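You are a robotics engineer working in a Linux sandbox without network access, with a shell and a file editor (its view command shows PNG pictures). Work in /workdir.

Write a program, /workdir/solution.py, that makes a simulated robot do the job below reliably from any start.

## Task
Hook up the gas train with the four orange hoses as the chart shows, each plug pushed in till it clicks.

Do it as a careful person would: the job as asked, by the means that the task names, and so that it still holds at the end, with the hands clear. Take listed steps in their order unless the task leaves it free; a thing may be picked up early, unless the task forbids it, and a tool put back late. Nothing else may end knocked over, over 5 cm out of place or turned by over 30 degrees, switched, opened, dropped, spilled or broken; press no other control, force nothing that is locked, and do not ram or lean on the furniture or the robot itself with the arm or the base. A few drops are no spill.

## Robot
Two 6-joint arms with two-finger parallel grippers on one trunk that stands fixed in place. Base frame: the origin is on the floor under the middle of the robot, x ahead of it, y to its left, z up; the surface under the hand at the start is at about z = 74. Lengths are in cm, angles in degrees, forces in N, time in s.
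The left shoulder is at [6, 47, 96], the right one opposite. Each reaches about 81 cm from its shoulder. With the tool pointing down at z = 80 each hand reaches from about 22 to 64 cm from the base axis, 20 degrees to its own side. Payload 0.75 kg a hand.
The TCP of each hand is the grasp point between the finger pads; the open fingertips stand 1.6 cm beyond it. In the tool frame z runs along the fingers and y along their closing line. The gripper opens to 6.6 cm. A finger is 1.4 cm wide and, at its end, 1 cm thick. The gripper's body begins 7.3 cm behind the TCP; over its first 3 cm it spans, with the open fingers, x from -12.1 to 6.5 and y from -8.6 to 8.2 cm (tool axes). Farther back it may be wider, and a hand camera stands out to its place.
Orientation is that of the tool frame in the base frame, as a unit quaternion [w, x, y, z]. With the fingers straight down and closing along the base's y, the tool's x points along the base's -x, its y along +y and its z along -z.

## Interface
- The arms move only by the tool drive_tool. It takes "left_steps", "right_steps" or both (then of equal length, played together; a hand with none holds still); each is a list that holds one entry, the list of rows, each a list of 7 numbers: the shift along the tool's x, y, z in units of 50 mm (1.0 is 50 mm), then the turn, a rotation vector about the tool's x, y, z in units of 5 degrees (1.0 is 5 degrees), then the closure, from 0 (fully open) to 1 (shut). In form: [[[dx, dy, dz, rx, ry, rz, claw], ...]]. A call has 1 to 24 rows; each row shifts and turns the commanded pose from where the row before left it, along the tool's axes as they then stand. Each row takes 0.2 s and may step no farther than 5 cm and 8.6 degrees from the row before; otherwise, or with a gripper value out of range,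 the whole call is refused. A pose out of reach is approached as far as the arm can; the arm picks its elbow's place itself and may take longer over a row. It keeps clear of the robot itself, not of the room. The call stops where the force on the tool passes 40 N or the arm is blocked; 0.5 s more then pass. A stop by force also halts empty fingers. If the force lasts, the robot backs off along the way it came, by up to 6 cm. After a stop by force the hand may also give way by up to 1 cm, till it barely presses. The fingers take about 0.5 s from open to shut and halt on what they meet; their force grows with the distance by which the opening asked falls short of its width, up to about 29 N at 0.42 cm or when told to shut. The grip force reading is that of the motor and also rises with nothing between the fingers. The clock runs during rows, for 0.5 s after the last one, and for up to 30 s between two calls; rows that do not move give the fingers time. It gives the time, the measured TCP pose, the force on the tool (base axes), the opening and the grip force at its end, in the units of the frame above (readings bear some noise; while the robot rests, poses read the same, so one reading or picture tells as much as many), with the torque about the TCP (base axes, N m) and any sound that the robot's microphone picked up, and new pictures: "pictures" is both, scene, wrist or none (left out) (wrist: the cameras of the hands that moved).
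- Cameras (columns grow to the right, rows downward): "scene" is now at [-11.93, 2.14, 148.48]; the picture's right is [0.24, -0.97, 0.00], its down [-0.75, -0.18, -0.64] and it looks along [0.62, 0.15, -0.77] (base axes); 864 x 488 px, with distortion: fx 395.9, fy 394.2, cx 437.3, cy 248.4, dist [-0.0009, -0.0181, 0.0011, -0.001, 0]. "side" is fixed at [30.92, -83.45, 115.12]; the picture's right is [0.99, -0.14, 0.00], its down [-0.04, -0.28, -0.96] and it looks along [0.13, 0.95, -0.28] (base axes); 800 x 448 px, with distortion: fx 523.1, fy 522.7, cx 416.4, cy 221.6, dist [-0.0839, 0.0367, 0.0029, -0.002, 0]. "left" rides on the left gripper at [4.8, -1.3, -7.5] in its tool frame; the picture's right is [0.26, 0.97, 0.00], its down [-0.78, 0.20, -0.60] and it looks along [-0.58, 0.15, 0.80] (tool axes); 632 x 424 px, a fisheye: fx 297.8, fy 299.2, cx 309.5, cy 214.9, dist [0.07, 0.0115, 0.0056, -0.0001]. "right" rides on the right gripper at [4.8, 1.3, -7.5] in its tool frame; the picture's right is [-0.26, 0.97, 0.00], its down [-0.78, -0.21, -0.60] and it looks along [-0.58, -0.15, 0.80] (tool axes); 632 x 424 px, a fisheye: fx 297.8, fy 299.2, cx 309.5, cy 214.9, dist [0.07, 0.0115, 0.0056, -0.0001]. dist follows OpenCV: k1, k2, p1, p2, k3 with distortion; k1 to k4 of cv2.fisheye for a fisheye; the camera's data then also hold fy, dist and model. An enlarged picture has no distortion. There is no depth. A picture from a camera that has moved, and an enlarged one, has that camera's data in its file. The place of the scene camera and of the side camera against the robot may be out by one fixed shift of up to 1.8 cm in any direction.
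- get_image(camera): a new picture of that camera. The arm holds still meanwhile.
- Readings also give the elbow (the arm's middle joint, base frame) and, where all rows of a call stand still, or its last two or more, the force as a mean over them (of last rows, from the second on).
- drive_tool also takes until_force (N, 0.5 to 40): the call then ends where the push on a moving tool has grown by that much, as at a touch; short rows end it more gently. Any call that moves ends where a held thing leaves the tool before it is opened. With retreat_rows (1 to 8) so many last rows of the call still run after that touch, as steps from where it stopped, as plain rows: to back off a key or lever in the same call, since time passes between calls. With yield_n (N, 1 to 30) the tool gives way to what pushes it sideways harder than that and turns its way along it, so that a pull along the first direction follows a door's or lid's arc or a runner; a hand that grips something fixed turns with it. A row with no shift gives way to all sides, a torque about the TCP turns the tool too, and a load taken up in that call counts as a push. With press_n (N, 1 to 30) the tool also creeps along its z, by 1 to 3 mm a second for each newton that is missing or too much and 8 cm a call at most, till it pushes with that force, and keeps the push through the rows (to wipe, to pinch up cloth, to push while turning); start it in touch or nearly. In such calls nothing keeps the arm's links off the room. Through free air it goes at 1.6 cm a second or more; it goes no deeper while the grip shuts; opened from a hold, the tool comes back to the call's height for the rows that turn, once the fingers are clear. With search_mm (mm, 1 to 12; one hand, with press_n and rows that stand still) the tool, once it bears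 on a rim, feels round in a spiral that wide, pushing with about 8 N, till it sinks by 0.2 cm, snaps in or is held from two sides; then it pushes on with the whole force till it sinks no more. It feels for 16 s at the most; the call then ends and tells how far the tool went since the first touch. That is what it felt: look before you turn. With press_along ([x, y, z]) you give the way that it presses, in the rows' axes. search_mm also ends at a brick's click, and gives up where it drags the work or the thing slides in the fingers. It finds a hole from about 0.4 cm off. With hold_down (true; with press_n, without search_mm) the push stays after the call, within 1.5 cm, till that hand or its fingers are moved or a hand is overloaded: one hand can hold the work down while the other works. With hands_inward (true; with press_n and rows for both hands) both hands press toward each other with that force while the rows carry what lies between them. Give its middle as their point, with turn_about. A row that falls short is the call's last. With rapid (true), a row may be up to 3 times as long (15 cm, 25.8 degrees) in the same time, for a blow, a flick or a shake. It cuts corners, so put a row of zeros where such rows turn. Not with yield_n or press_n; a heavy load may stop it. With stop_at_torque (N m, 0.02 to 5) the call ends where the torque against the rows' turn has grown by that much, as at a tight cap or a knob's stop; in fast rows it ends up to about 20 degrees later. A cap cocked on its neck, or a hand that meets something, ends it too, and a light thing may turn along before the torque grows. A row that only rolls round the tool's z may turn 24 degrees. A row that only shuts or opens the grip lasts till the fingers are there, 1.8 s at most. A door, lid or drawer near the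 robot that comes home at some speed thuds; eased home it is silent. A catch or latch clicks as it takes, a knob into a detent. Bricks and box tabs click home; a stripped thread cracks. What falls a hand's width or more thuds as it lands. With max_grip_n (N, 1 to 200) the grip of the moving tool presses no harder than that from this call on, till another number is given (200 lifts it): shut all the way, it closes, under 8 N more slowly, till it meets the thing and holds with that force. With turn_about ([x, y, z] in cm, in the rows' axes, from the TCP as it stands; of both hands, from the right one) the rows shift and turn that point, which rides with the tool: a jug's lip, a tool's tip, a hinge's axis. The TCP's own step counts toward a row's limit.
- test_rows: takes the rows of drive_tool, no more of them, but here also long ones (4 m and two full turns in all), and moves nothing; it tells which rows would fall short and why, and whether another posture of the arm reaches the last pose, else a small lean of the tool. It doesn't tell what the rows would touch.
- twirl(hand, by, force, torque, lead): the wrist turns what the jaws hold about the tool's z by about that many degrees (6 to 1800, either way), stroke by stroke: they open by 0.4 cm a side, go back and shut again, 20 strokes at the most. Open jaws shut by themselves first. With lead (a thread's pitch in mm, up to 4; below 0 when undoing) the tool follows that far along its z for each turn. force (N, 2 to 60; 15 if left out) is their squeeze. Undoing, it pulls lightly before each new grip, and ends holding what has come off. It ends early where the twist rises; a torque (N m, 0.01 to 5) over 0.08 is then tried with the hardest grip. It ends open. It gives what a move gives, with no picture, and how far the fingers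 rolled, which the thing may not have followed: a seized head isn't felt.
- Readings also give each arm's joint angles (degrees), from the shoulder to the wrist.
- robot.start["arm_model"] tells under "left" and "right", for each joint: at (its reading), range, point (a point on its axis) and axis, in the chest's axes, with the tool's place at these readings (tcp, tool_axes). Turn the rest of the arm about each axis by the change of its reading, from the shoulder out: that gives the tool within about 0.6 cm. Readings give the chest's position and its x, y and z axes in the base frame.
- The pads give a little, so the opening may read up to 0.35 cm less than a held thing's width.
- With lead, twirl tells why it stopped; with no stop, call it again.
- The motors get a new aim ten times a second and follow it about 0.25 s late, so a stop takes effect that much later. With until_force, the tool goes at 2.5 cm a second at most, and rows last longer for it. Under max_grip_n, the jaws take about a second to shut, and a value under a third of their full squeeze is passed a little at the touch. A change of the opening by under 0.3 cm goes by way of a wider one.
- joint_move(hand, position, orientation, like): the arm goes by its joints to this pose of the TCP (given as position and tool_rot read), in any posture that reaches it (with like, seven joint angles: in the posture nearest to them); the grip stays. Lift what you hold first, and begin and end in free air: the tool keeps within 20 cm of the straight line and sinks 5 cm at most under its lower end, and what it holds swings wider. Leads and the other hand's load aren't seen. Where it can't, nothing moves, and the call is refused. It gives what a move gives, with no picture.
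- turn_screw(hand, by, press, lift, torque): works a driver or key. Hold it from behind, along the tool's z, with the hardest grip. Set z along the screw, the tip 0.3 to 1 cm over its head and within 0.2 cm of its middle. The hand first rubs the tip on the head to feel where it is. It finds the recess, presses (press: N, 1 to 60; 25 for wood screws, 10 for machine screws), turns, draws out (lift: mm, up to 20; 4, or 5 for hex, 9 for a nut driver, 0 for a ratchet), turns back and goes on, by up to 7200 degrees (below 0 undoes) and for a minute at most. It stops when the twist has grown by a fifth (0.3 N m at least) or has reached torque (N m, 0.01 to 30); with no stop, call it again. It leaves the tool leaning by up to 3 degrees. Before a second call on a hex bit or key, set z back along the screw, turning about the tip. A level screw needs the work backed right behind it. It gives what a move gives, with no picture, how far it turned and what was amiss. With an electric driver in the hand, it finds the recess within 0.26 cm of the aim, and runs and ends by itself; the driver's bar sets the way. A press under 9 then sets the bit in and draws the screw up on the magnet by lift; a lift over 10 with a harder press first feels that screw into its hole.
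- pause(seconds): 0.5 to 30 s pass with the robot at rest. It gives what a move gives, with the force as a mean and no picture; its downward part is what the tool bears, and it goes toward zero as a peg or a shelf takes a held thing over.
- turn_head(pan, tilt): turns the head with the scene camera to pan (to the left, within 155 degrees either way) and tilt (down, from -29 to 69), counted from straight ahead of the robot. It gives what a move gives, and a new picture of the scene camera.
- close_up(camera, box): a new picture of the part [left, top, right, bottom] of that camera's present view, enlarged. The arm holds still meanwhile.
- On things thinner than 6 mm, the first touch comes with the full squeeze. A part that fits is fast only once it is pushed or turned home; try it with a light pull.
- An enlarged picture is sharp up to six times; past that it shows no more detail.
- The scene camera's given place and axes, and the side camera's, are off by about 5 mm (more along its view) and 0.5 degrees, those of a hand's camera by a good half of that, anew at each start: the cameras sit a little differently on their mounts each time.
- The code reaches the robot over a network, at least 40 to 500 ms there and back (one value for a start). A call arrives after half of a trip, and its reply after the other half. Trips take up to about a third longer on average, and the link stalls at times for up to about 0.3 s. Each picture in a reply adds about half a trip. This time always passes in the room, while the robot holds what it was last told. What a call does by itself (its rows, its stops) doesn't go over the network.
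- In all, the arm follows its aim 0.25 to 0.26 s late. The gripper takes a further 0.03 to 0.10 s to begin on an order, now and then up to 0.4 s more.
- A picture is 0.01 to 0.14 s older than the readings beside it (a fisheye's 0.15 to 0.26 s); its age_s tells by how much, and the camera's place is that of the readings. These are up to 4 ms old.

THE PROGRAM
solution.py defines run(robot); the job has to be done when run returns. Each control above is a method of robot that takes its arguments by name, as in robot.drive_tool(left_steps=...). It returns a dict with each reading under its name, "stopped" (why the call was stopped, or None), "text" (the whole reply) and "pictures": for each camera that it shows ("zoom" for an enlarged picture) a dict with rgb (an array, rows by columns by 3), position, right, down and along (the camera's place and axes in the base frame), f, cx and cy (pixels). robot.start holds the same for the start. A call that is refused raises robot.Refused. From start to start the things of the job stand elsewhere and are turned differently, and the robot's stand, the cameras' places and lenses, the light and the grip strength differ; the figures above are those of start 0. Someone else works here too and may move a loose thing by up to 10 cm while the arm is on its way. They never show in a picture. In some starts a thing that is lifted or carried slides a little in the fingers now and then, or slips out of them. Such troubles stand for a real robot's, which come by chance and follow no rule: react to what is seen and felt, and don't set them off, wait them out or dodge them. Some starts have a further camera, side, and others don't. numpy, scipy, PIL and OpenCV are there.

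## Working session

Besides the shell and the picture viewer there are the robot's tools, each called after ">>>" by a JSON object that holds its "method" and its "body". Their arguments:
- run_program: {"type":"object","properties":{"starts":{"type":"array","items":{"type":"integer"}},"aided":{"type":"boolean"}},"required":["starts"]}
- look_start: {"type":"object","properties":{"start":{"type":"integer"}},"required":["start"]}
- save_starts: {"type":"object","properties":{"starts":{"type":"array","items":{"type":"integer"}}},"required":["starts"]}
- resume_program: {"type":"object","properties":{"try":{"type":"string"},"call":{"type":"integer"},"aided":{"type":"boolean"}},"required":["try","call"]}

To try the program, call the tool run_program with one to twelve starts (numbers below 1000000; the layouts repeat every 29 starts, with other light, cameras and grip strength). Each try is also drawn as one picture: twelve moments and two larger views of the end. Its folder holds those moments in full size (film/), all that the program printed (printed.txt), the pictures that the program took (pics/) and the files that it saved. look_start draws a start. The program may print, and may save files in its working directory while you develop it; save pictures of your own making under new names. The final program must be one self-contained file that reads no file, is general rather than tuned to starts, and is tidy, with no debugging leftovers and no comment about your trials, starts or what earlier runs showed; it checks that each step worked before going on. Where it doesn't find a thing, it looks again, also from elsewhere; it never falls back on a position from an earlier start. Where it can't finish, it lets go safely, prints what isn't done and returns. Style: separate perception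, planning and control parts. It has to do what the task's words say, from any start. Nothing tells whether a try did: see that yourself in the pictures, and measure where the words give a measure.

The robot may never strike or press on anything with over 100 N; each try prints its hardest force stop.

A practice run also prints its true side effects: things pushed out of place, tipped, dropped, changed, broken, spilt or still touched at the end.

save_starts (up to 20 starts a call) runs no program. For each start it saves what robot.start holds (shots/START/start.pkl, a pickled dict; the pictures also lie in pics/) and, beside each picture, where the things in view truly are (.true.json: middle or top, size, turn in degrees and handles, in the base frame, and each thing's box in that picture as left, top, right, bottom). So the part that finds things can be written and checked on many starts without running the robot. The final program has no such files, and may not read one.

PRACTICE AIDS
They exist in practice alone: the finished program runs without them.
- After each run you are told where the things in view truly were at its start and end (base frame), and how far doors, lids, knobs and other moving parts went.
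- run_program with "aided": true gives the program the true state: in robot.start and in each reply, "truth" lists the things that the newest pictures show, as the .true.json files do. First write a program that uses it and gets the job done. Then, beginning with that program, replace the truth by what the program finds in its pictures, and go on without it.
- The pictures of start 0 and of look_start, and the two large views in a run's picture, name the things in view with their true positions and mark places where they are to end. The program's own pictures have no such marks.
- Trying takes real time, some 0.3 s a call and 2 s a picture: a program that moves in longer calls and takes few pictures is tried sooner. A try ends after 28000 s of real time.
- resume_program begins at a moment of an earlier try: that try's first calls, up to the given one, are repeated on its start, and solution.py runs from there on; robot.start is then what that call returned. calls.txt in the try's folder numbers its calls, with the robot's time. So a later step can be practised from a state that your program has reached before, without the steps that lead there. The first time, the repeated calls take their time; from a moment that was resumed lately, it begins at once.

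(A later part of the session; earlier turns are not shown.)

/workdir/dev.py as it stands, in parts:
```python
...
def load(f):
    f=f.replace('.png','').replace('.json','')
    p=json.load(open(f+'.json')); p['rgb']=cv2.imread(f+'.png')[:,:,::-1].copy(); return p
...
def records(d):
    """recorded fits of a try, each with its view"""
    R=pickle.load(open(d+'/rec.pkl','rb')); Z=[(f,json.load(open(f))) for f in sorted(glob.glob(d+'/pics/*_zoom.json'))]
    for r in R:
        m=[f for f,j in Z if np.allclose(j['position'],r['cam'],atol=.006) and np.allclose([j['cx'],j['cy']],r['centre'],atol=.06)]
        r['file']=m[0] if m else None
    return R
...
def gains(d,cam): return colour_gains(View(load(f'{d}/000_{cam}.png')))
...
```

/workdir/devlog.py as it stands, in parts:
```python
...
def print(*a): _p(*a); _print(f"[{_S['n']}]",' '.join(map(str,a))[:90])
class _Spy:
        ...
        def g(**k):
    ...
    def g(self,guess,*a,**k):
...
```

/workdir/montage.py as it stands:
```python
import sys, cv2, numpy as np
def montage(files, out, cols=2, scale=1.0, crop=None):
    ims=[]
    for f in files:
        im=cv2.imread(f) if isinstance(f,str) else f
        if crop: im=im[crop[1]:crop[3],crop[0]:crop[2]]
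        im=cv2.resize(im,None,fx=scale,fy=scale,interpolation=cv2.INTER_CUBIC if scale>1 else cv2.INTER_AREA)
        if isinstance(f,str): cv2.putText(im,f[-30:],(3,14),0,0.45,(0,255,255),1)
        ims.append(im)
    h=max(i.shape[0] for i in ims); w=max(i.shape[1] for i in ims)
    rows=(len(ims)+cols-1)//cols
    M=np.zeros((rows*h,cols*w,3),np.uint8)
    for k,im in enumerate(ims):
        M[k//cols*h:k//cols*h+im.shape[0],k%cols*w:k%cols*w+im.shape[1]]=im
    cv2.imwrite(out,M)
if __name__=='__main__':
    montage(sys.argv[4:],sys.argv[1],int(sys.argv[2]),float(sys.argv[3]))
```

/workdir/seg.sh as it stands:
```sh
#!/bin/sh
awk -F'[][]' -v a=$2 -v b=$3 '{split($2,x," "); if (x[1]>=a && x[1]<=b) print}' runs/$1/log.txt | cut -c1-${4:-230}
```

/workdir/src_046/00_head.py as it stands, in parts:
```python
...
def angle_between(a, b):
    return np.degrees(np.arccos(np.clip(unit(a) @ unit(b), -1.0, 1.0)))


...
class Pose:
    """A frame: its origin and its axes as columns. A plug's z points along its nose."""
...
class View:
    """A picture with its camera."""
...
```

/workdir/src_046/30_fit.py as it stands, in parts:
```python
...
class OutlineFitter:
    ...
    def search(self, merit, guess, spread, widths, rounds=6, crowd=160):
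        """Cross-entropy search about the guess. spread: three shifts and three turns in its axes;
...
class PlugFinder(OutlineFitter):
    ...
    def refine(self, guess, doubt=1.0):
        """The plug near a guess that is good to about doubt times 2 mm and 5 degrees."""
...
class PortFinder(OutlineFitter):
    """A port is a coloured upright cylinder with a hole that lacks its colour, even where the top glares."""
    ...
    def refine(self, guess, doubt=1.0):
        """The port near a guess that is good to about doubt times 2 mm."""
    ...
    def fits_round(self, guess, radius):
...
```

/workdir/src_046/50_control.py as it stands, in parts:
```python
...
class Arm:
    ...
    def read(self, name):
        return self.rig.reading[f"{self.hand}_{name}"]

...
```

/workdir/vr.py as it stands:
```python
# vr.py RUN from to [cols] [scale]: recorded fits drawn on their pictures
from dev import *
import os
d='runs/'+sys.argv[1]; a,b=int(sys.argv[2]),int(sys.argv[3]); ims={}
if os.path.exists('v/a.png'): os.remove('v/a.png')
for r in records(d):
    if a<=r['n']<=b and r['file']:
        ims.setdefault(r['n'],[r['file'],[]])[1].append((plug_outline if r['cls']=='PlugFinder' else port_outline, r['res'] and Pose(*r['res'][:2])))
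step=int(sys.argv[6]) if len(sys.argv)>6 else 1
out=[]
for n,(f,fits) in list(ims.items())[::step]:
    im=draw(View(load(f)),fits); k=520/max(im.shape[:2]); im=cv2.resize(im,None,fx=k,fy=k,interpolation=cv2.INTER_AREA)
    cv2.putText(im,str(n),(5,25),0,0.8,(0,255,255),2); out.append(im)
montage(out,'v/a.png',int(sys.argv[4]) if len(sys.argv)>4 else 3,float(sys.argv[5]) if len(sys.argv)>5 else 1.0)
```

View /workdir/v/a.png

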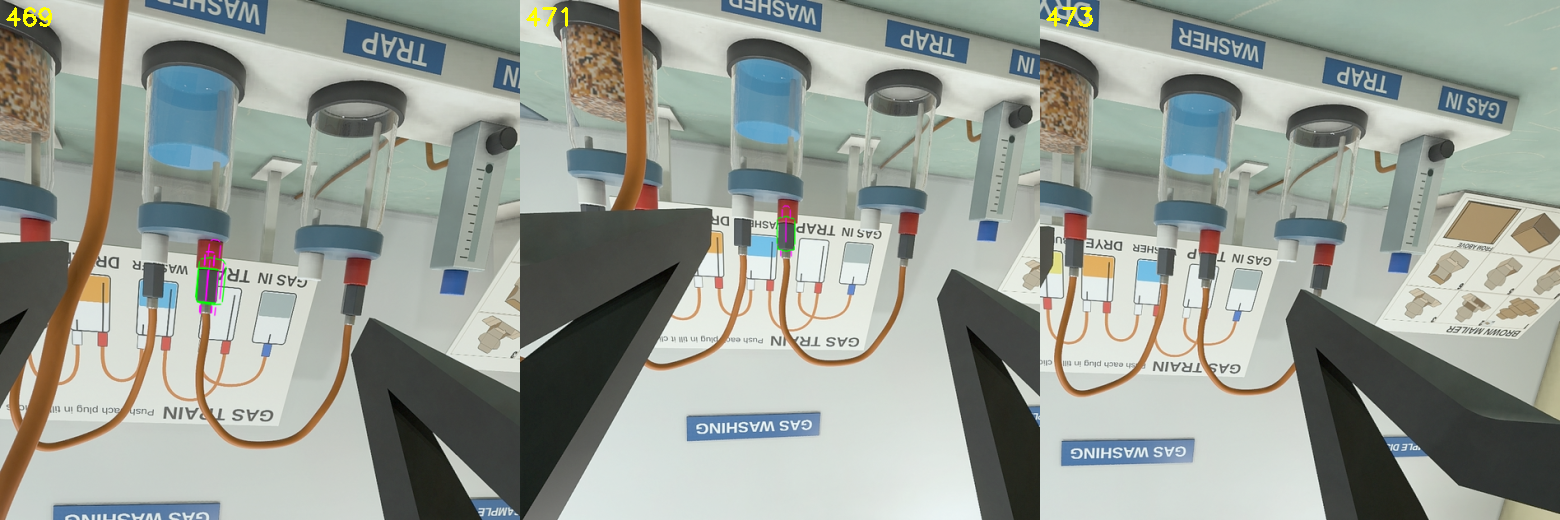

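```bash
cd /workdir && cat > t_droop.py <<'EOF'
import re,glob,numpy as np
R=[]
for f in sorted(glob.glob('runs/0[34]*/log.txt')):
    if int(f[5:8])<36: continue
    L=open(f).read().split('\n'); plan=None
    for i,l in enumerate(L):
        if ' PLAN ' in l: plan=re.search(r'long (\S+) hd \S+ tip (\S+) lean (\S+)',l).groups()
        if '== hand_over' in l:
            w=re.search(r' w(\S+) ',L[i-1]).group(1)
            finds=[]; end=''
            for x in L[i:]:
                if '== take_plug' in x: break
                if 'Setback' in x: end=x[13:70]; break
                if 'PlugFinder find' in x:
                    m=re.search(r' d\[(.*?)\]',x); finds.append(m and [round(float(v),1) for v in m.group(1).split()])
            R.append((f[5:17],l[1:4],plan,w,finds,end))
print(len(R))
for r in R:
    if len(r[4])!=1 or r[5] or r[4][0][2]<-3.5: print(*r)
import collections
G=collections.defaultdict(list)
for r in R:
    if len(r[4])==1 and r[4][0]: G[abs(int(r[2][2]))].append(r[4][0][2])
for k in sorted(G): print(k,len(G[k]),np.percentile(G[k],[0,10,50,90,100]))
EOF
python3 t_droop.py | cut -c1-220; ./seg.sh 046_start343 330 350 220
```

```text
278
036_start126 140 ('23.5', '0', '0') 0.56 [[4.3, 0.6, -4.2]] 
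036_start131 127 ('21.5', '0', '0') 0.53 [[3.8, -0.3, 2.0], [1.3, -1.1, 2.0]] 
036_start132 426 ('23.5', '0', '8') 0.59 [[0.4, -1.3, -3.6]] 
040_start207 300 ('25.5', '15', '-20') 0.54 [[7.9, -2.0, 3.3], [3.7, -3.8, -0.6]] 
040_start216 123 ('23.5', '0', '0') 0.54 [[0.4, 1.4, -0.5], [0.0, 1.8, -0.4]] 
041_start217 509 ('23.5', '0', '13') 0.53 [[-0.3, -2.3, -1.0], [-0.2, -2.3, -0.7]] 
042_start216 184 ('23.5', '0', '0') 0.53 [[-0.3, 1.8, -1.1], [-0.0, 1.8, -1.1]] 
042_start217 392 ('23.5', '30', '0') 0.53 [[-0.5, -1.4, -1.0], [-2.6, -1.9, -1.4]] 
043_start325 136 ('23.5', '0', '0') 0.57 [[5.1, 2.5, -3.6]] 
043_start326  19 ('23.5', '0', '0') 0.5 [[0.6, 2.4, -0.1], [0.9, 2.4, 0.1]] 
043_start327 322 ('24.5', '0', '8') 0.56 [None, [-4.1, 0.5, 1.5], [-3.9, -1.4, 0.2]] 
043_start329  41 ('22.5', '0', '8') 0.53 [[1.7, 0.1, -4.0]] 
043_start330  32 ('23.5', '0', '0') 0.52 [[1.5, -3.4, -1.2], [1.7, -3.8, -1.5]] 
043_start330 362 ('24.5', '0', '-20') 0.49 [[-1.6, 0.5, -3.8]] 
045_start322 258 ('23.5', '0', '-13') 0.55 [None, [-2.7, 4.4, 0.2], [-1.0, 3.2, -0.4]] 
045_start333 342 ('24.5', '0', '-20') 0.46 [] Setback: stopped in row 1 (left hand): the held thing lef
045_start336 363 ('17.5', '0', '-13') 0.45 [] Setback: stopped in row 21 (left hand): the held thing le
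046_start334 464 ('25.5', '0', '-26') 0.54 [[7.5, -0.6, 2.1], [11.1, 0.1, 2.1], None] Setback: stopped in row 1 (right hand): the held thing le
046_start344 125 ('24.5', '0', '-13') 0.55 [[2.4, -0.4, 3.2], [6.7, -0.5, 3.1], [-1.4, -0.6, 3.3]] 
046_start346 220 ('25.5', '15', '-20') 0.57 [[-0.8, -2.0, -5.3]] 
0 123 [-4.2  -2.28 -0.6   1.6   3.5 ]
8 61 [-4.  -2.1 -0.8  1.1  2.4]
13 49 [-3.4  -2.92 -1.2   2.62  5.4 ]
20 22 [-5.3  -2.89 -1.1   0.47  3.3 ]
26 9 [-3.   -2.76 -1.7   2.34  3.7 ]
[330   702s]     l [31.42 -6.56 82.81] F[-4  8  1] w2.8 q[ 57  52  55  25  66 -23] 
[331   702s] snap_to_hose [-0.2  -0.06  0.  ]
[332   704s]     l [30.19 -8.42 78.91] F[-6  8  1] w2.8 q[ 59  57  53  26  62 -23] 
[333   704s] snap_to_hose [-0.28 -0.08  0.  ]
[334   705s]     l [29.39 -9.26 77.59] F[-5  8  2] w2.8 q[ 60  59  51  26  61 -22] 
[335   705s] snap_to_hose [-0.12 -0.04  0.  ]
[335   705s] == touch_bench []
[336   707s]     l [29.31 -9.51 76.91] F[-4  8  1] w2.8 q[ 60  60  50  26  61 -22] 
[337   708s]     l [29.11 -9.67 76.58] F[-2  6  2] w2.8 q[ 61  61  50  26  60 -22] 
[338   709s]     l [29.05 -9.71 76.17] F[-4  9  2] w2.8 q[ 61  61  50  26  60 -22] 
[339   710s]     l [29.06 -9.84 76.06] F[-4 12  6] w2.79 q[ 61  62  49  26  61 -22] 
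[340   711s]     l [29.06 -9.85 76.06] F[-5 10  3] w2.8 q[ 61  62  49  26  61 -22] 
[341   712s]     l [29.06 -9.86 76.06] F[-4 10  6] w2.8 q[ 61  62  49  26  61 -22] 
[342   714s]     l [28.96 -9.96 75.98] F[-4  8  2] w0.01 q[ 61  62  49  26  61 -22] ['stopped in row 4 (left hand): the held thing left the tool; the commanded pose is now the measured one']
[342   714s] Setback: stopped in row 4 (left hand): the held thing left the tool; the commanded pose is now the measured one
[342   714s] == recover [1]
[343   715s]     l [ 28.98 -10.01  76.03] F[ 3 -4  3] w2.65 q[ 61  62  49  26  60 -21] 
[344   717s]     l [30.53 -7.5  81.38] F[ 6 -9 -2] w2.71 q[ 58  54  55  26  64 -22] 
[345   723s]     l [ 27.72  42.94 103.49] F[ 4 -2  0] w2.71 q[  9 -26 120   2  86   9] 
[346   724s]     l [ 27.63  43.11 103.45] F[-2  2 -4] w2.71 q[ 10 -26 120   0  87  10] 
[348   725s] OPEN [6, 7]
[348   725s] == begin_link []
[348   725s] find_hoses [([[25.1, -7.8], [37.9, -35.7]], 0.04)]
[348   725s] PLAN (6, 7) right heading -5 arch 120.0 pinch [ 29.15 -17.53  74.37] long 18.5 hd -66 tip 30 lean -13 open 2.8 cpu 2.3
[348   725s] == pinch_hose []
[349   734s]     l [23.99  2.45 89.  ] F[-2  4  1] w2.8 q[ 63  16 109  27  30 -20] 
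[350   735s]     l [24.21  1.33 86.94] F[-2  4  1] w2.8 q[ 63  20 107  28  27 -21] 
```

```bash
cd /workdir && ./seg.sh 046_start334 335 364 200 | grep -v "refine"; echo; ./seg.sh 046_start348 328 342 200
```

```text
[335   725s] PlugFinder locate [46.89 -5.14 82.05] [-0.16  0.07 -0.98] s0.57 d[-0.15  0.39 -0.35] 
[335   725s] inspect_grip before [-0.19  0.    0.17] after [-0.3  -0.41  0.52] [-6. -2.] w1.42
[335   725s] == plug_in [6, 10]
[336   734s]     r [ 48.32 -11.17  95.89] F[-2  0 -4] w1.42 q[ 54  22 103 -90  39 110] 
[337   735s]     r [ 49.25 -11.74  96.29] F[-2  1 -4] w1.42 q[ 52  21 103 -90  38 110] 
[338   736s]     r [ 50.27 -11.92  97.11] F[-3  0 -3] w1.42 q[ 51  21 102 -93  37 111] 
[339   736s] PlugFinder locate [ 50.15 -11.6   95.85] [-0.06  0.02 -1.  ] s0.70 d[-0.13 -0.04  0.02] 
[339   736s] PortFinder find [ 53.57 -10.91  90.91] [-0.05  0.02  1.  ] s0.68 d[-0.2   0.05  0.24] 
[339   736s] sight nose(ahead,left,up) [-3.4  -0.14  2.7 ] tilt [-4.  2.] held [-0.43 -0.39  0.48] [-7. -3.]
[340   741s]     r [ 52.86 -11.05  97.32] F[-5 -5  0] w1.41 q[ 50  26  97 -99  39 114] 
[341   741s] PlugFinder locate [ 52.93 -10.75  96.05] [ 0.02  0.   -1.  ] s0.71 d[ 0.08  0.   -0.  ] 
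[341   741s] PortFinder locate None 
[341   741s] sight nose(ahead,left,up) [-0.41  0.15  2.77] tilt [-0.  1.] held [-0.39 -0.38  0.49] [-8. -3.]
[342   746s]     r [ 53.46 -11.02  95.66] F[-4 -2  2] w1.41 q[  49   28   97 -102   39  117] 
[343   748s]     r [ 53.52 -11.11  95.69] F[-4 -4  1] w1.41 q[  49   28   97 -102   40  117] 
[344   748s] PlugFinder locate [ 53.44 -10.8   94.42] [ 0.06 -0.01 -1.  ] s0.66 d[-0.12  0.03 -0.  ] 
[344   748s] PortFinder locate None 
[344   748s] sight nose(ahead,left,up) [0.16 0.02 1.11] tilt [1. 0.] held [-0.43 -0.4   0.48] [-7. -4.]
[345   754s]     r [ 53.42 -11.1   95.78] F[-4 -4  0] w1.41 q[  49   28   97 -102   40  117] 
[346   754s] PlugFinder locate [ 53.34 -10.81  94.51] [ 0.06 -0.01 -1.  ] s0.66 d[-0.08 -0.01  0.  ] 
[346   754s] PortFinder locate None 
[346   754s] sight nose(ahead,left,up) [0.03 0.06 1.2 ] tilt [0. 1.] held [-0.45 -0.4   0.48] [-7. -4.]
[347   760s]     r [ 53.42 -11.21  95.91] F[-4 -3  1] w1.41 q[  49   28   97 -103   40  118] 
[348   760s] PlugFinder locate [ 53.49 -10.89  94.63] [ 0.04 -0.01 -1.  ] s0.66 d[ 0.09  0.02 -0.01] 
[348   760s] PortFinder locate None 
[348   760s] sight nose(ahead,left,up) [ 0.05 -0.05  1.33] tilt [0. 1.] held [-0.43 -0.4   0.48] [-8. -4.]
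[349   766s]     r [ 53.3  -11.12  96.16] F[-5 -4  1] w1.41 q[  49   28   97 -102   40  117] 
[350   766s] PlugFinder locate [ 53.38 -10.8   94.92] [ 0.03 -0.01 -1.  ] s0.66 d[0.07 0.01 0.03] 
[350   766s] PortFinder locate None 
[350   766s] sight nose(ahead,left,up) [-0.04  0.06  1.59] tilt [-0.  1.] held [-0.41 -0.4   0.48] [-8. -4.]
[351   772s]     r [ 53.34 -11.06  96.64] F[-4 -3  1] w1.39 q[  49   27   97 -103   40  118] 
[352   772s] PlugFinder locate [ 53.43 -10.75  95.35] [ 0.04 -0.01 -1.  ] s0.68 d[ 0.06 -0.01 -0.03] 
[352   772s] PortFinder locate None 
[352   772s] sight nose(ahead,left,up) [0.07 0.11 2.07] tilt [0. 1.] held [-0.4  -0.39  0.49] [-9. -4.]
[353   778s]     r [ 53.37 -11.12  96.62] F[-4 -4  1] w1.39 q[  49   27   97 -102   40  117] 
[354   778s] PlugFinder locate [ 53.48 -10.81  95.37] [ 0.03 -0.01 -1.  ] s0.67 d[ 0.07 -0.    0.02] 
[354   778s] PortFinder locate None 
[354   778s] sight nose(ahead,left,up) [0.07 0.04 2.05] tilt [-0.  1.] held [-0.38 -0.39  0.49] [-9. -3.]
[355   785s]     r [ 53.35 -11.05  96.95] F[-6 -5  0] w1.39 q[  49   27   97 -102   40  117] 
[356   785s] PlugFinder locate [ 53.42 -10.73  95.67] [ 0.04 -0.   -1.  ] s0.69 d[ 0.   -0.   -0.02] 
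[356   785s] PortFinder locate None 
[356   785s] sight nose(ahead,left,up) [0.1  0.12 2.38] tilt [-0.  1.] held [-0.38 -0.39  0.49] [-9. -3.]
[357   790s]     r [ 53.35 -11.02  97.04] F[-5 -4  2] w1.39 q[  49   27   97 -102   40  117] 
[358   790s] PlugFinder locate [ 53.47 -10.72  95.81] [ 0.05 -0.01 -1.  ] s0.68 d[ 0.05 -0.03  0.03] 
[358   790s] PortFinder locate None 
[358   790s] sight nose(ahead,left,up) [0.13 0.12 2.48] tilt [-0.  1.] held [-0.37 -0.38  0.49] [-9. -3.]
[359   796s]     r [ 53.37 -11.12  97.48] F[-4 -4  1] w1.39 q[  49   26   97 -102   40  117] 
[360   796s] PlugFinder locate [ 53.45 -10.75  96.2 ] [ 0.05 -0.   -1.  ] s0.69 d[-0.01  0.04 -0.02] 
[360   796s] PortFinder locate None 
[360   796s] sight nose(ahead,left,up) [0.17 0.04 2.91] tilt [0. 1.] held [-0.37 -0.39  0.49] [-9. -3.]
[361   801s]     r [ 53.28 -11.07  97.82] F[-4 -3  1] w1.39 q[  49   26   97 -103   40  118] 
[362   801s] PlugFinder locate [ 53.41 -10.75  96.49] [ 0.01 -0.   -1.  ] s0.68 d[ 0.04 -0.02 -0.07] 
[362   801s] PortFinder locate None 
[362   801s] sight nose(ahead,left,up) [0.09 0.09 3.24] tilt [-0.  1.] held [-0.36 -0.39  0.51] [-10.  -3.]
[363   807s]     r [ 53.31 -11.05  97.87] F[-5 -4  0] w1.39 q[  49   26   97 -102   40  117] 
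[363   807s] Setback: the plug could not be lined up with the white port of the dryer
[363   807s] == recover [1]
[364   808s]     r [ 53.27 -11.13  98.36] F[-1  0 -4] w1.39 q[ 49  26  96 -99  39 113] 

[328   738s]     r [51.24 -3.12 91.58] F[ 8  6 10] w1.37 q[ 55  38  82 -78  37  94] ['heard: snap']
[329   739s]     r [51.26 -3.12 91.56] F[ 6  6 15] w1.37 q[ 55  38  82 -78  37  95] 
[330   742s]     r [51.27 -3.12 91.58] F[-6 -6  2] w1.37 q[ 55  38  82 -78  37  94] 
[331   744s]     r [51.41 -3.18 91.56] F[-4 -5  2] w2.73 q[ 55  38  81 -77  37  94] 
[332   746s]     r [46.07 -4.68 94.17] F[ 4  6 -2] w2.73 q[ 59  28  92 -77  41  97] 
[333   752s]     r [ 27.66 -42.97 103.64] F[ 0  0 -2] w2.73 q[ 10 -26 120   1  87  10] 
[335   754s] OPEN [6, 7]
[335   754s] == begin_link []
[335   754s] find_hoses [([[43.8, 16.8], [43.8, -13.9]], 0.09), ([[46.5, 14.0]], 1.0), ([[47.2, 8.4]], 1.0)]
[335   754s] PLAN (6, 7) right heading 0 arch 125.0 pinch [44.13  6.34 74.37] long 18.5 hd -102 tip 0 lean 8 open 1.9 cpu 2.9
[335   754s] == pinch_hose []
[336   765s]     l [41.14 17.51 92.15] F[-4  4 -1] w1.93 q[ 42  19  92  -4  62 -59] 
[337   766s]     l [41.78 17.14 90.11] F[ 0 -1  2] w1.93 q[ 41  21  92  -4  59 -59] 
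[338   766s] MATCH (np.float64(0.0), array([ 1.73, -2.09,  0.  ]), 2)
[339   771s]     l [45.29  5.07 83.57] F[-2  1  1] w1.93 q[ 48  49  57  -5  68 -52] 
[340   771s] snap_to_hose [-0.16  0.02 -0.  ]
[341   773s]     l [45.47  4.61 79.64] F[-16  17  10] w1.93 q[ 49  53  57  -6  65 -51] 
[341   773s] Setback: the hand met something
[341   773s] == recover [1]
[342   774s]     l [45.49  4.61 79.63] F[-16  18  11] w2.71 q[ 49  53  57  -6  65 -51] 
```

```bash
cd /workdir && python3 vr.py 046_start334 339 362 3 1.0 2
```

```text
(no output)
```

View /workdir/v/a.png

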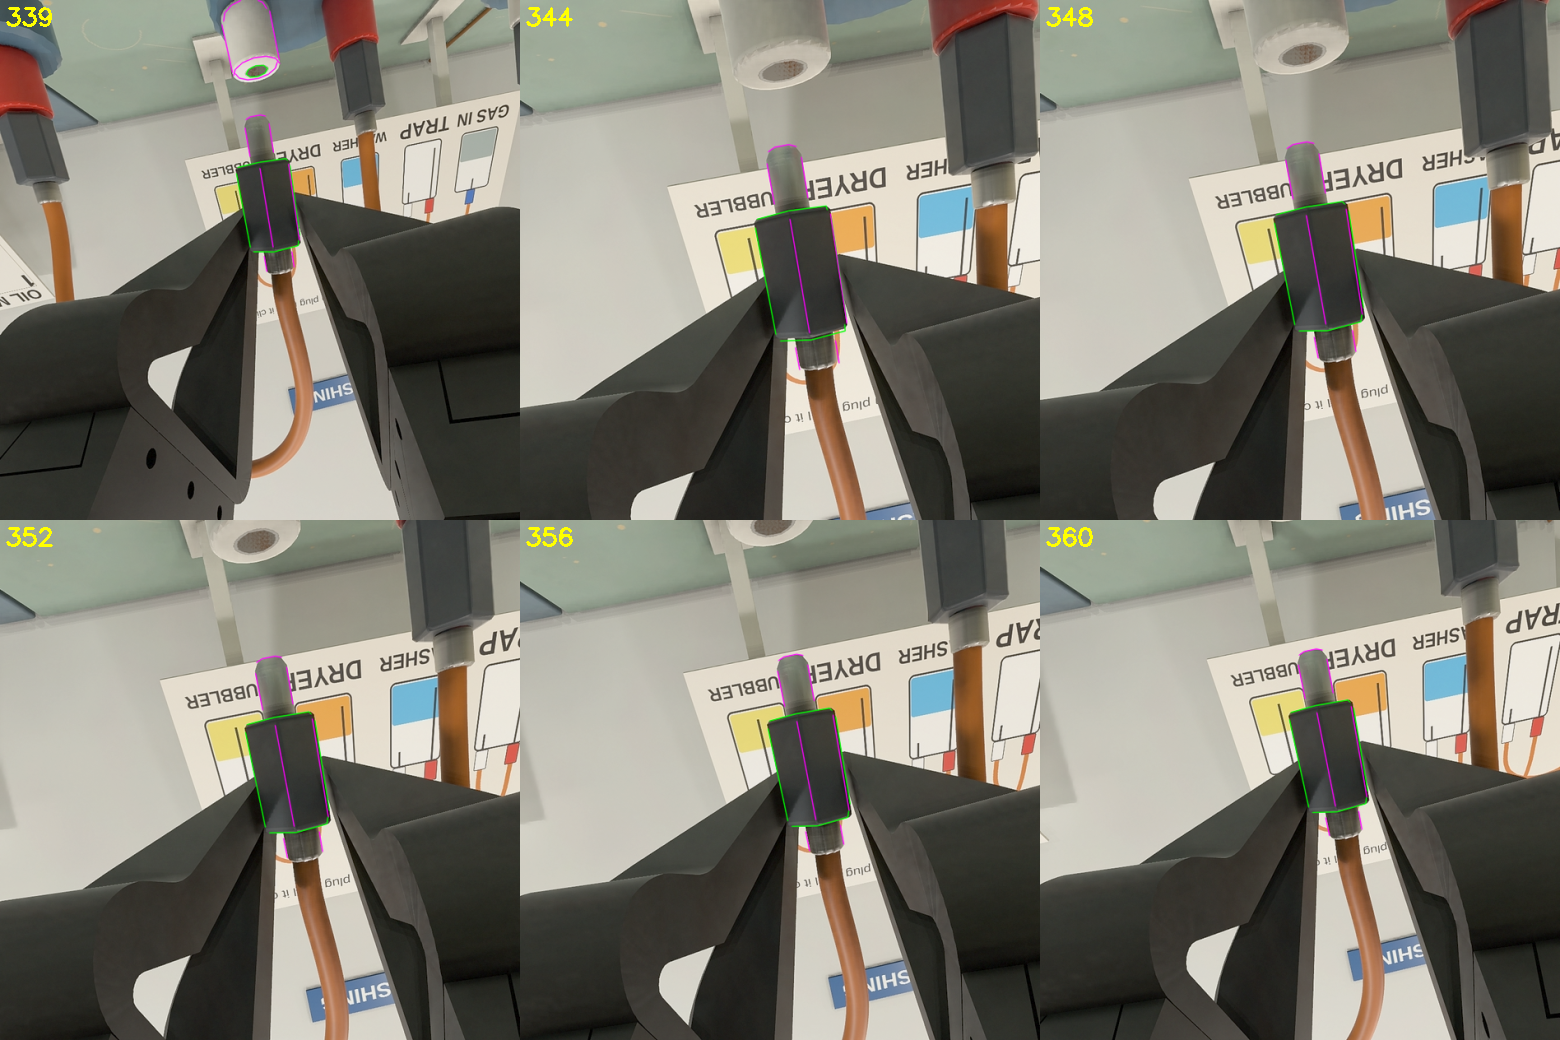

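```bash
cd /workdir && cat > /tmp/t3.py <<'EOF'
import sys; sys.path.insert(0,'/workdir')
from dev import *
d='runs/046_start334'
for r in records(d):
    if r['cls']=='PortFinder' and 339<=r['n']<=352 and r['file']:
        v=View(load(r['file']),gains(d+'/pics','right')) if os.path.exists(d+'/pics/000_right.png') else View(load(r['file']))
        F=PortFinder(v,r['colour']); g=Pose(*r['guess'])
        f=F.refine(g)
        print(r['n'],v.size,'refine',f.point-g.point,round(f.score,2),round(angle_between(f.axis,g.axis),1),[ (np.round(x.point-g.point,2).tolist(),round(x.score,2),round(angle_between(x.axis,g.axis),1)) for x in F.fits_round(g,1.2)][:2])
EOF
python3 /tmp/t3.py; grep -c "PortFinder locate None" runs/04[56]*/log.txt | tr '\n' ' '
```

```text
339 [632. 632.] refine [-0.19  0.05  0.24] 0.68 3.1 [([-0.2, 0.05, 0.24], np.float32(0.68), np.float64(3.2)), ([-0.2, 0.05, 0.24], np.float32(0.67), np.float64(3.2))]
341 [632. 632.] refine [ 0.17  0.23 -0.07] 0.24 0.6 [([0.18, 0.23, -0.08], np.float32(0.24), np.float64(0.3)), ([0.21, 0.23, -0.09], np.float32(0.24), np.float64(0.5))]
344 [632. 632.] refine [ 0.    0.33 -0.15] 0.34 0.4 [([0.0, 0.33, -0.15], np.float32(0.34), np.float64(0.5)), ([0.0, 0.33, -0.15], np.float32(0.34), np.float64(0.5))]
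346 [632. 632.] refine [ 0.01  0.32 -0.14] 0.35 0.4 [([-0.0, 0.31, -0.14], np.float32(0.35), np.float64(0.4)), ([-0.0, 0.31, -0.14], np.float32(0.35), np.float64(0.4))]
348 [632. 632.] refine [-0.01  0.31 -0.18] 0.35 0.6 [([0.01, 0.32, -0.19], np.float32(0.34), np.float64(0.4)), ([0.0, 0.32, -0.18], np.float32(0.35), np.float64(0.5))]
350 [632. 632.] refine [-0.02  0.32 -0.1 ] 0.36 0.3 [([-0.02, 0.32, -0.1], np.float32(0.36), np.float64(0.5)), ([-0.02, 0.31, -0.1], np.float32(0.35), np.float64(0.7))]
352 [632. 632.] refine [ 0.01  0.3  -0.05] 0.32 0.6 [([0.02, 0.31, -0.05], np.float32(0.32), np.float64(0.5)), ([0.01, 0.3, -0.05], np.float32(0.32), np.float64(0.7))]
runs/045_start322/log.txt:0 runs/045_start331/log.txt:0 runs/045_start332/log.txt:0 runs/045_start333/log.txt:0 runs/045_start334/log.txt:0 runs/045_start335/log.txt:0 runs/045_start336/log.txt:0 runs/045_start337/log.txt:0 runs/045_start338/log.txt:0 runs/045_start339/log.txt:5 runs/045_start340/log.txt:2 runs/045_start341/log.txt:0 runs/046_start331/log.txt:0 runs/046_start333/log.txt:3 runs/046_start334/log.txt:11 runs/046_start336/log.txt:0 runs/046_start342/log.txt:0 runs/046_start343/log.txt:0 runs/046_start344/log.txt:0 runs/046_start345/log.txt:0 runs/046_start346/log.txt:0 runs/046_start347/log.txt:0 runs/046_start348/log.txt:0 runs/046_start349/log.txt:0 
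```

```bash
cd /workdir && ./seg.sh 046_start333 70 132 170 | grep -v "refine\|PlugFinder locate\|PortFinder locate \["
```

```text
[ 70   159s] PlugFinder find [36.59  6.38 80.85] [-0.36 -0.02 -0.93] s0.53 d[ 0.14 -1.16  0.17] 
[ 70   159s] == take_plug [0]
[ 71   164s]     l [33.43  6.34 85.01] F[-2  5  1] w5.0 q[ 71  30 100 -57  51 109] 
[ 72   164s] PlugFinder find [36.67  6.35 80.9 ] [-0.36 -0.02 -0.93] s0.50 d[ 0.08 -0.03  0.06] 
[ 73   168s]     l [36.61  6.18 81.74] F[-3  5  2] w5.0 q[ 66  35  97 -56  45 107] 
[ 74   168s] PlugFinder find [37.09  6.53 80.75] [-0.08 -0.03 -1.  ] s0.44 d[ 0.41  0.18 -0.16] 
[ 75   172s]     l [37.14  6.51 81.57] F[-2  6  3] w5.0 q[ 68  36 100 -69  46 119] 
[ 76   172s] PlugFinder find [36.9   6.5  80.85] [ 0.08 -0.03 -1.  ] s0.46 d[-0.18 -0.03  0.11] 
[ 77   176s]     l [37.22  6.41 81.59] F[-2  5  2] w1.38 q[ 68  36  99 -69  46 120] 
[ 78   176s] inspect_grip before [-0.33  0.    0.  ] after [-1.16 -0.12  0.1 ] [ 3. -0.] w1.38
[ 78   176s] The hanging plug was badly gripped.
[ 79   179s]     l [37.22  6.37 81.57] F[-1  3  1] w4.97 q[ 68  36  99 -69  46 120] 
[ 80   181s]     l [32.46  6.6  85.61] F[ 2 -5 -2] w4.97 q[ 74  29 103 -64  52 118] 
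[ 80   181s] == spot_hanging_plug [0]
[ 81   183s]     l [27.34  6.96 88.94] F[ 2 -5 -3] w6.59 q[ 81  24 104 -56  61 112] 
[ 82   184s]     l [28.24  5.72 88.02] F[-2  5  2] w6.59 q[ 80  27 101 -57  60 112] 
[ 83   184s] PlugFinder find [36.66  6.11 80.8 ] [-0.34 -0.05 -0.94] s0.52 d[ 0.2  -1.44  0.12] 
[ 83   184s] == take_plug [0]
[ 84   188s]     l [33.57  6.04 85.03] F[-2  5  1] w4.97 q[ 71  30 100 -58  50 110] 
[ 85   188s] PlugFinder find [36.58  6.07 80.87] [-0.35 -0.05 -0.93] s0.53 d[-0.07 -0.04  0.07] 
[ 86   192s]     l [36.55  6.12 81.72] F[-3  5  2] w4.97 q[ 66  35  98 -58  44 110] 
[ 87   192s] PlugFinder find [36.91  6.14 80.8 ] [-0.07 -0.04 -1.  ] s0.48 d[ 0.32  0.07 -0.07] 
[ 88   196s]     l [36.9   6.05 81.48] F[-2  4  2] w4.97 q[ 68  37 100 -70  46 122] 
[ 89   196s] PlugFinder find [36.78  6.16 80.86] [ 0.09 -0.03 -1.  ] s0.44 d[-0.13  0.02  0.06] 
[ 90   200s]     l [36.92  6.   81.49] F[-1  5  2] w1.39 q[ 68  37  99 -70  46 122] 
[ 91   200s] inspect_grip before [-0.25  0.   -0.12] after [-0.53 -0.2  -0.16] [ 7. -1.] w1.39
[ 91   200s] == plug_in [0, 0]
[ 92   208s]     l [48.41 16.7  95.46] F[ 3 -5 -2] w1.39 q[ 48  17 104 -67  39  97] 
[ 93   208s]     l [48.97 17.08 95.76] F[0 0 0] w1.39 q[ 48  17 104 -69  39  97] 
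[ 94   208s] PortFinder find [51.58 15.67 90.2 ] [-0.04  0.07  1.  ] s0.70 d[-0.59 -1.54  0.6 ] 
[ 94   208s] sight nose(ahead,left,up) [-2.92  1.53  2.86] tilt [-2.  4.] held [-0.64 -0.2  -0.19] [ 6. -1.]
[ 95   212s]     l [51.19 16.15 94.74] F[-4  3  1] w1.38 q[ 46  20 102 -75  35 105] 
[ 96   212s] sight nose(ahead,left,up) [-0.76  0.39  1.74] tilt [-0.  1.] held [-0.64 -0.2  -0.18] [ 6. -1.]
[ 97   215s]     l [51.84 15.72 93.99] F[-4  4  0] w1.38 q[ 46  22 101 -77  35 108] 
[ 98   218s]     l [51.98 15.64 94.05] F[-3  2  1] w1.38 q[ 46  22 101 -78  35 108] 
[ 99   218s] sight nose(ahead,left,up) [-0.   -0.08  1.01] tilt [-1. -1.] held [-0.64 -0.21 -0.16] [ 4. -1.]
[100   222s]     l [52.22 15.74 93.5 ] F[-5  4  0] w1.38 q[ 46  23 100 -77  34 108] 
[101   222s] sight nose(ahead,left,up) [0.22 0.08 0.52] tilt [ 0. -1.] held [-0.67 -0.2  -0.15] [ 5. -1.]
[101   222s] line_up ((0.22, 0.0), np.float64(0.5195010753933209))
[101   222s] == push_home [np.float64(0.5195010753933209)]
[102   225s]     l [52.39 15.78 92.78] F[-4  4  2] w1.38 q[ 45  24 100 -77  35 108] 
[103   226s]     l [52.42 15.77 92.76] F[-2  2  5] w1.38 q[ 45  24 100 -77  35 108] 
[104   227s]     l [52.52 15.76 92.75] F[-2  2  8] w1.38 q[ 45  24 100 -78  34 108] 
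[105   229s]     l [52.49 15.81 92.79] F[ 2 -1 -3] w1.38 q[ 45  24  99 -76  35 106] 
[106   231s]     l [52.22 15.61 94.19] F[-2  1  1] w1.38 q[ 46  23 100 -77  35 107] 
[107   231s] sight nose(ahead,left,up) [ 0.22 -0.08  1.22] tilt [-1. -1.] held [-0.66 -0.2  -0.14] [ 3. -1.]
[108   235s]     l [52.4  15.7  93.36] F[-4  4  1] w1.38 q[ 45  24  99 -76  35 107] 
[109   235s] sight nose(ahead,left,up) [0.36 0.07 0.41] tilt [-1. -1.] held [-0.66 -0.2  -0.14] [ 4. -1.]
[109   235s] line_up ((0.44, 0.0), np.float64(0.4121822944477961))
[109   235s] == push_home [np.float64(0.4121822944477961)]
[110   238s]     l [52.47 15.76 92.78] F[-4  4  3] w1.38 q[ 45  24  99 -76  35 107] 
[111   239s]     l [52.52 15.75 92.76] F[-4  3  6] w1.38 q[ 45  25  99 -76  35 107] 
[112   240s]     l [52.6  15.75 92.72] F[-1  1  9] w1.38 q[ 45  25  99 -76  35 107] 
[113   242s]     l [52.57 15.83 92.76] F[ 1  0 -3] w1.38 q[ 45  25  99 -75  35 105] 
[114   244s]     l [52.46 15.7  93.87] F[-4  3  1] w1.38 q[ 45  23  99 -75  35 105] 
[115   244s] sight nose(ahead,left,up) [0.42 0.05 0.92] tilt [-1. -1.] held [-0.67 -0.2  -0.15] [ 4. -1.]
[116   248s]     l [52.05 15.8  93.34] F[-4  4  1] w1.38 q[ 46  23 100 -75  35 105] 
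[117   248s] sight nose(ahead,left,up) [-0.22  0.16  0.41] tilt [-5. -0.] held [-0.69 -0.2  -0.14] [-0. -1.]
[118   253s]     l [52.27 15.51 93.44] F[-5  4  2] w1.38 q[ 46  24  99 -75  35 106] 
[119   253s] sight nose(ahead,left,up) [ 0.08 -0.15  0.5 ] tilt [-4. -1.] held [-0.68 -0.2  -0.15] [ 1. -1.]
[120   257s]     l [52.18 15.72 93.46] F[-4  4  1] w1.38 q[ 46  23 100 -75  35 105] 
[121   257s] sight nose(ahead,left,up) [-0.03  0.07  0.54] tilt [-3. -1.] held [-0.7  -0.19 -0.15] [ 1. -1.]
[121   257s] line_up ((0.0, 0.0), np.float64(0.5366456407524838))
[121   257s] == push_home [np.float64(0.5366456407524838)]
[122   260s]     l [52.23 15.71 92.8 ] F[-4  4  1] w1.38 q[ 46  24 100 -75  35 106] 
[123   261s]     l [52.33 15.7  92.77] F[-3  2  7] w1.38 q[ 46  24  99 -75  35 106] 
[124   262s]     l [52.36 15.68 92.76] F[-2  2  7] w1.38 q[ 45  24  99 -75  35 106] 
[125   264s]     l [52.39 15.74 92.87] F[ 2 -3 -2] w1.38 q[ 45  24  99 -74  35 104] 
[126   266s]     l [52.17 15.72 94.06] F[-3  3  0] w1.38 q[ 46  23  99 -74  35 104] 
[127   266s] sight nose(ahead,left,up) [0.   0.04 1.13] tilt [-2. -1.] held [-0.7  -0.19 -0.13] [ 2. -1.]
[128   270s]     l [52.39 15.62 93.4 ] F[-3  4  0] w1.38 q[ 46  24  99 -74  35 104] 
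[129   270s] sight nose(ahead,left,up) [0.24 0.01 0.48] tilt [-2. -0.] held [-0.72 -0.2  -0.11] [ 3. -1.]
[130   274s]     l [52.31 15.83 93.42] F[-4  3  1] w1.39 q[ 45  24  99 -75  35 105] 
[131   274s] sight nose(ahead,left,up) [0.17 0.21 0.51] tilt [-1. -0.] held [-0.72 -0.19 -0.11] [ 4. -1.]
[131   274s] line_up ((0.22, 0.15), np.float64(0.5111571550768308))
[131   274s] Setback: the plug has slid in the fingers
[131   274s] == recover [1]
[132   278s]     l [52.3  15.87 93.8 ] F[ 0  1 -4] w1.39 q[ 45  23  98 -71  36 100] 
```

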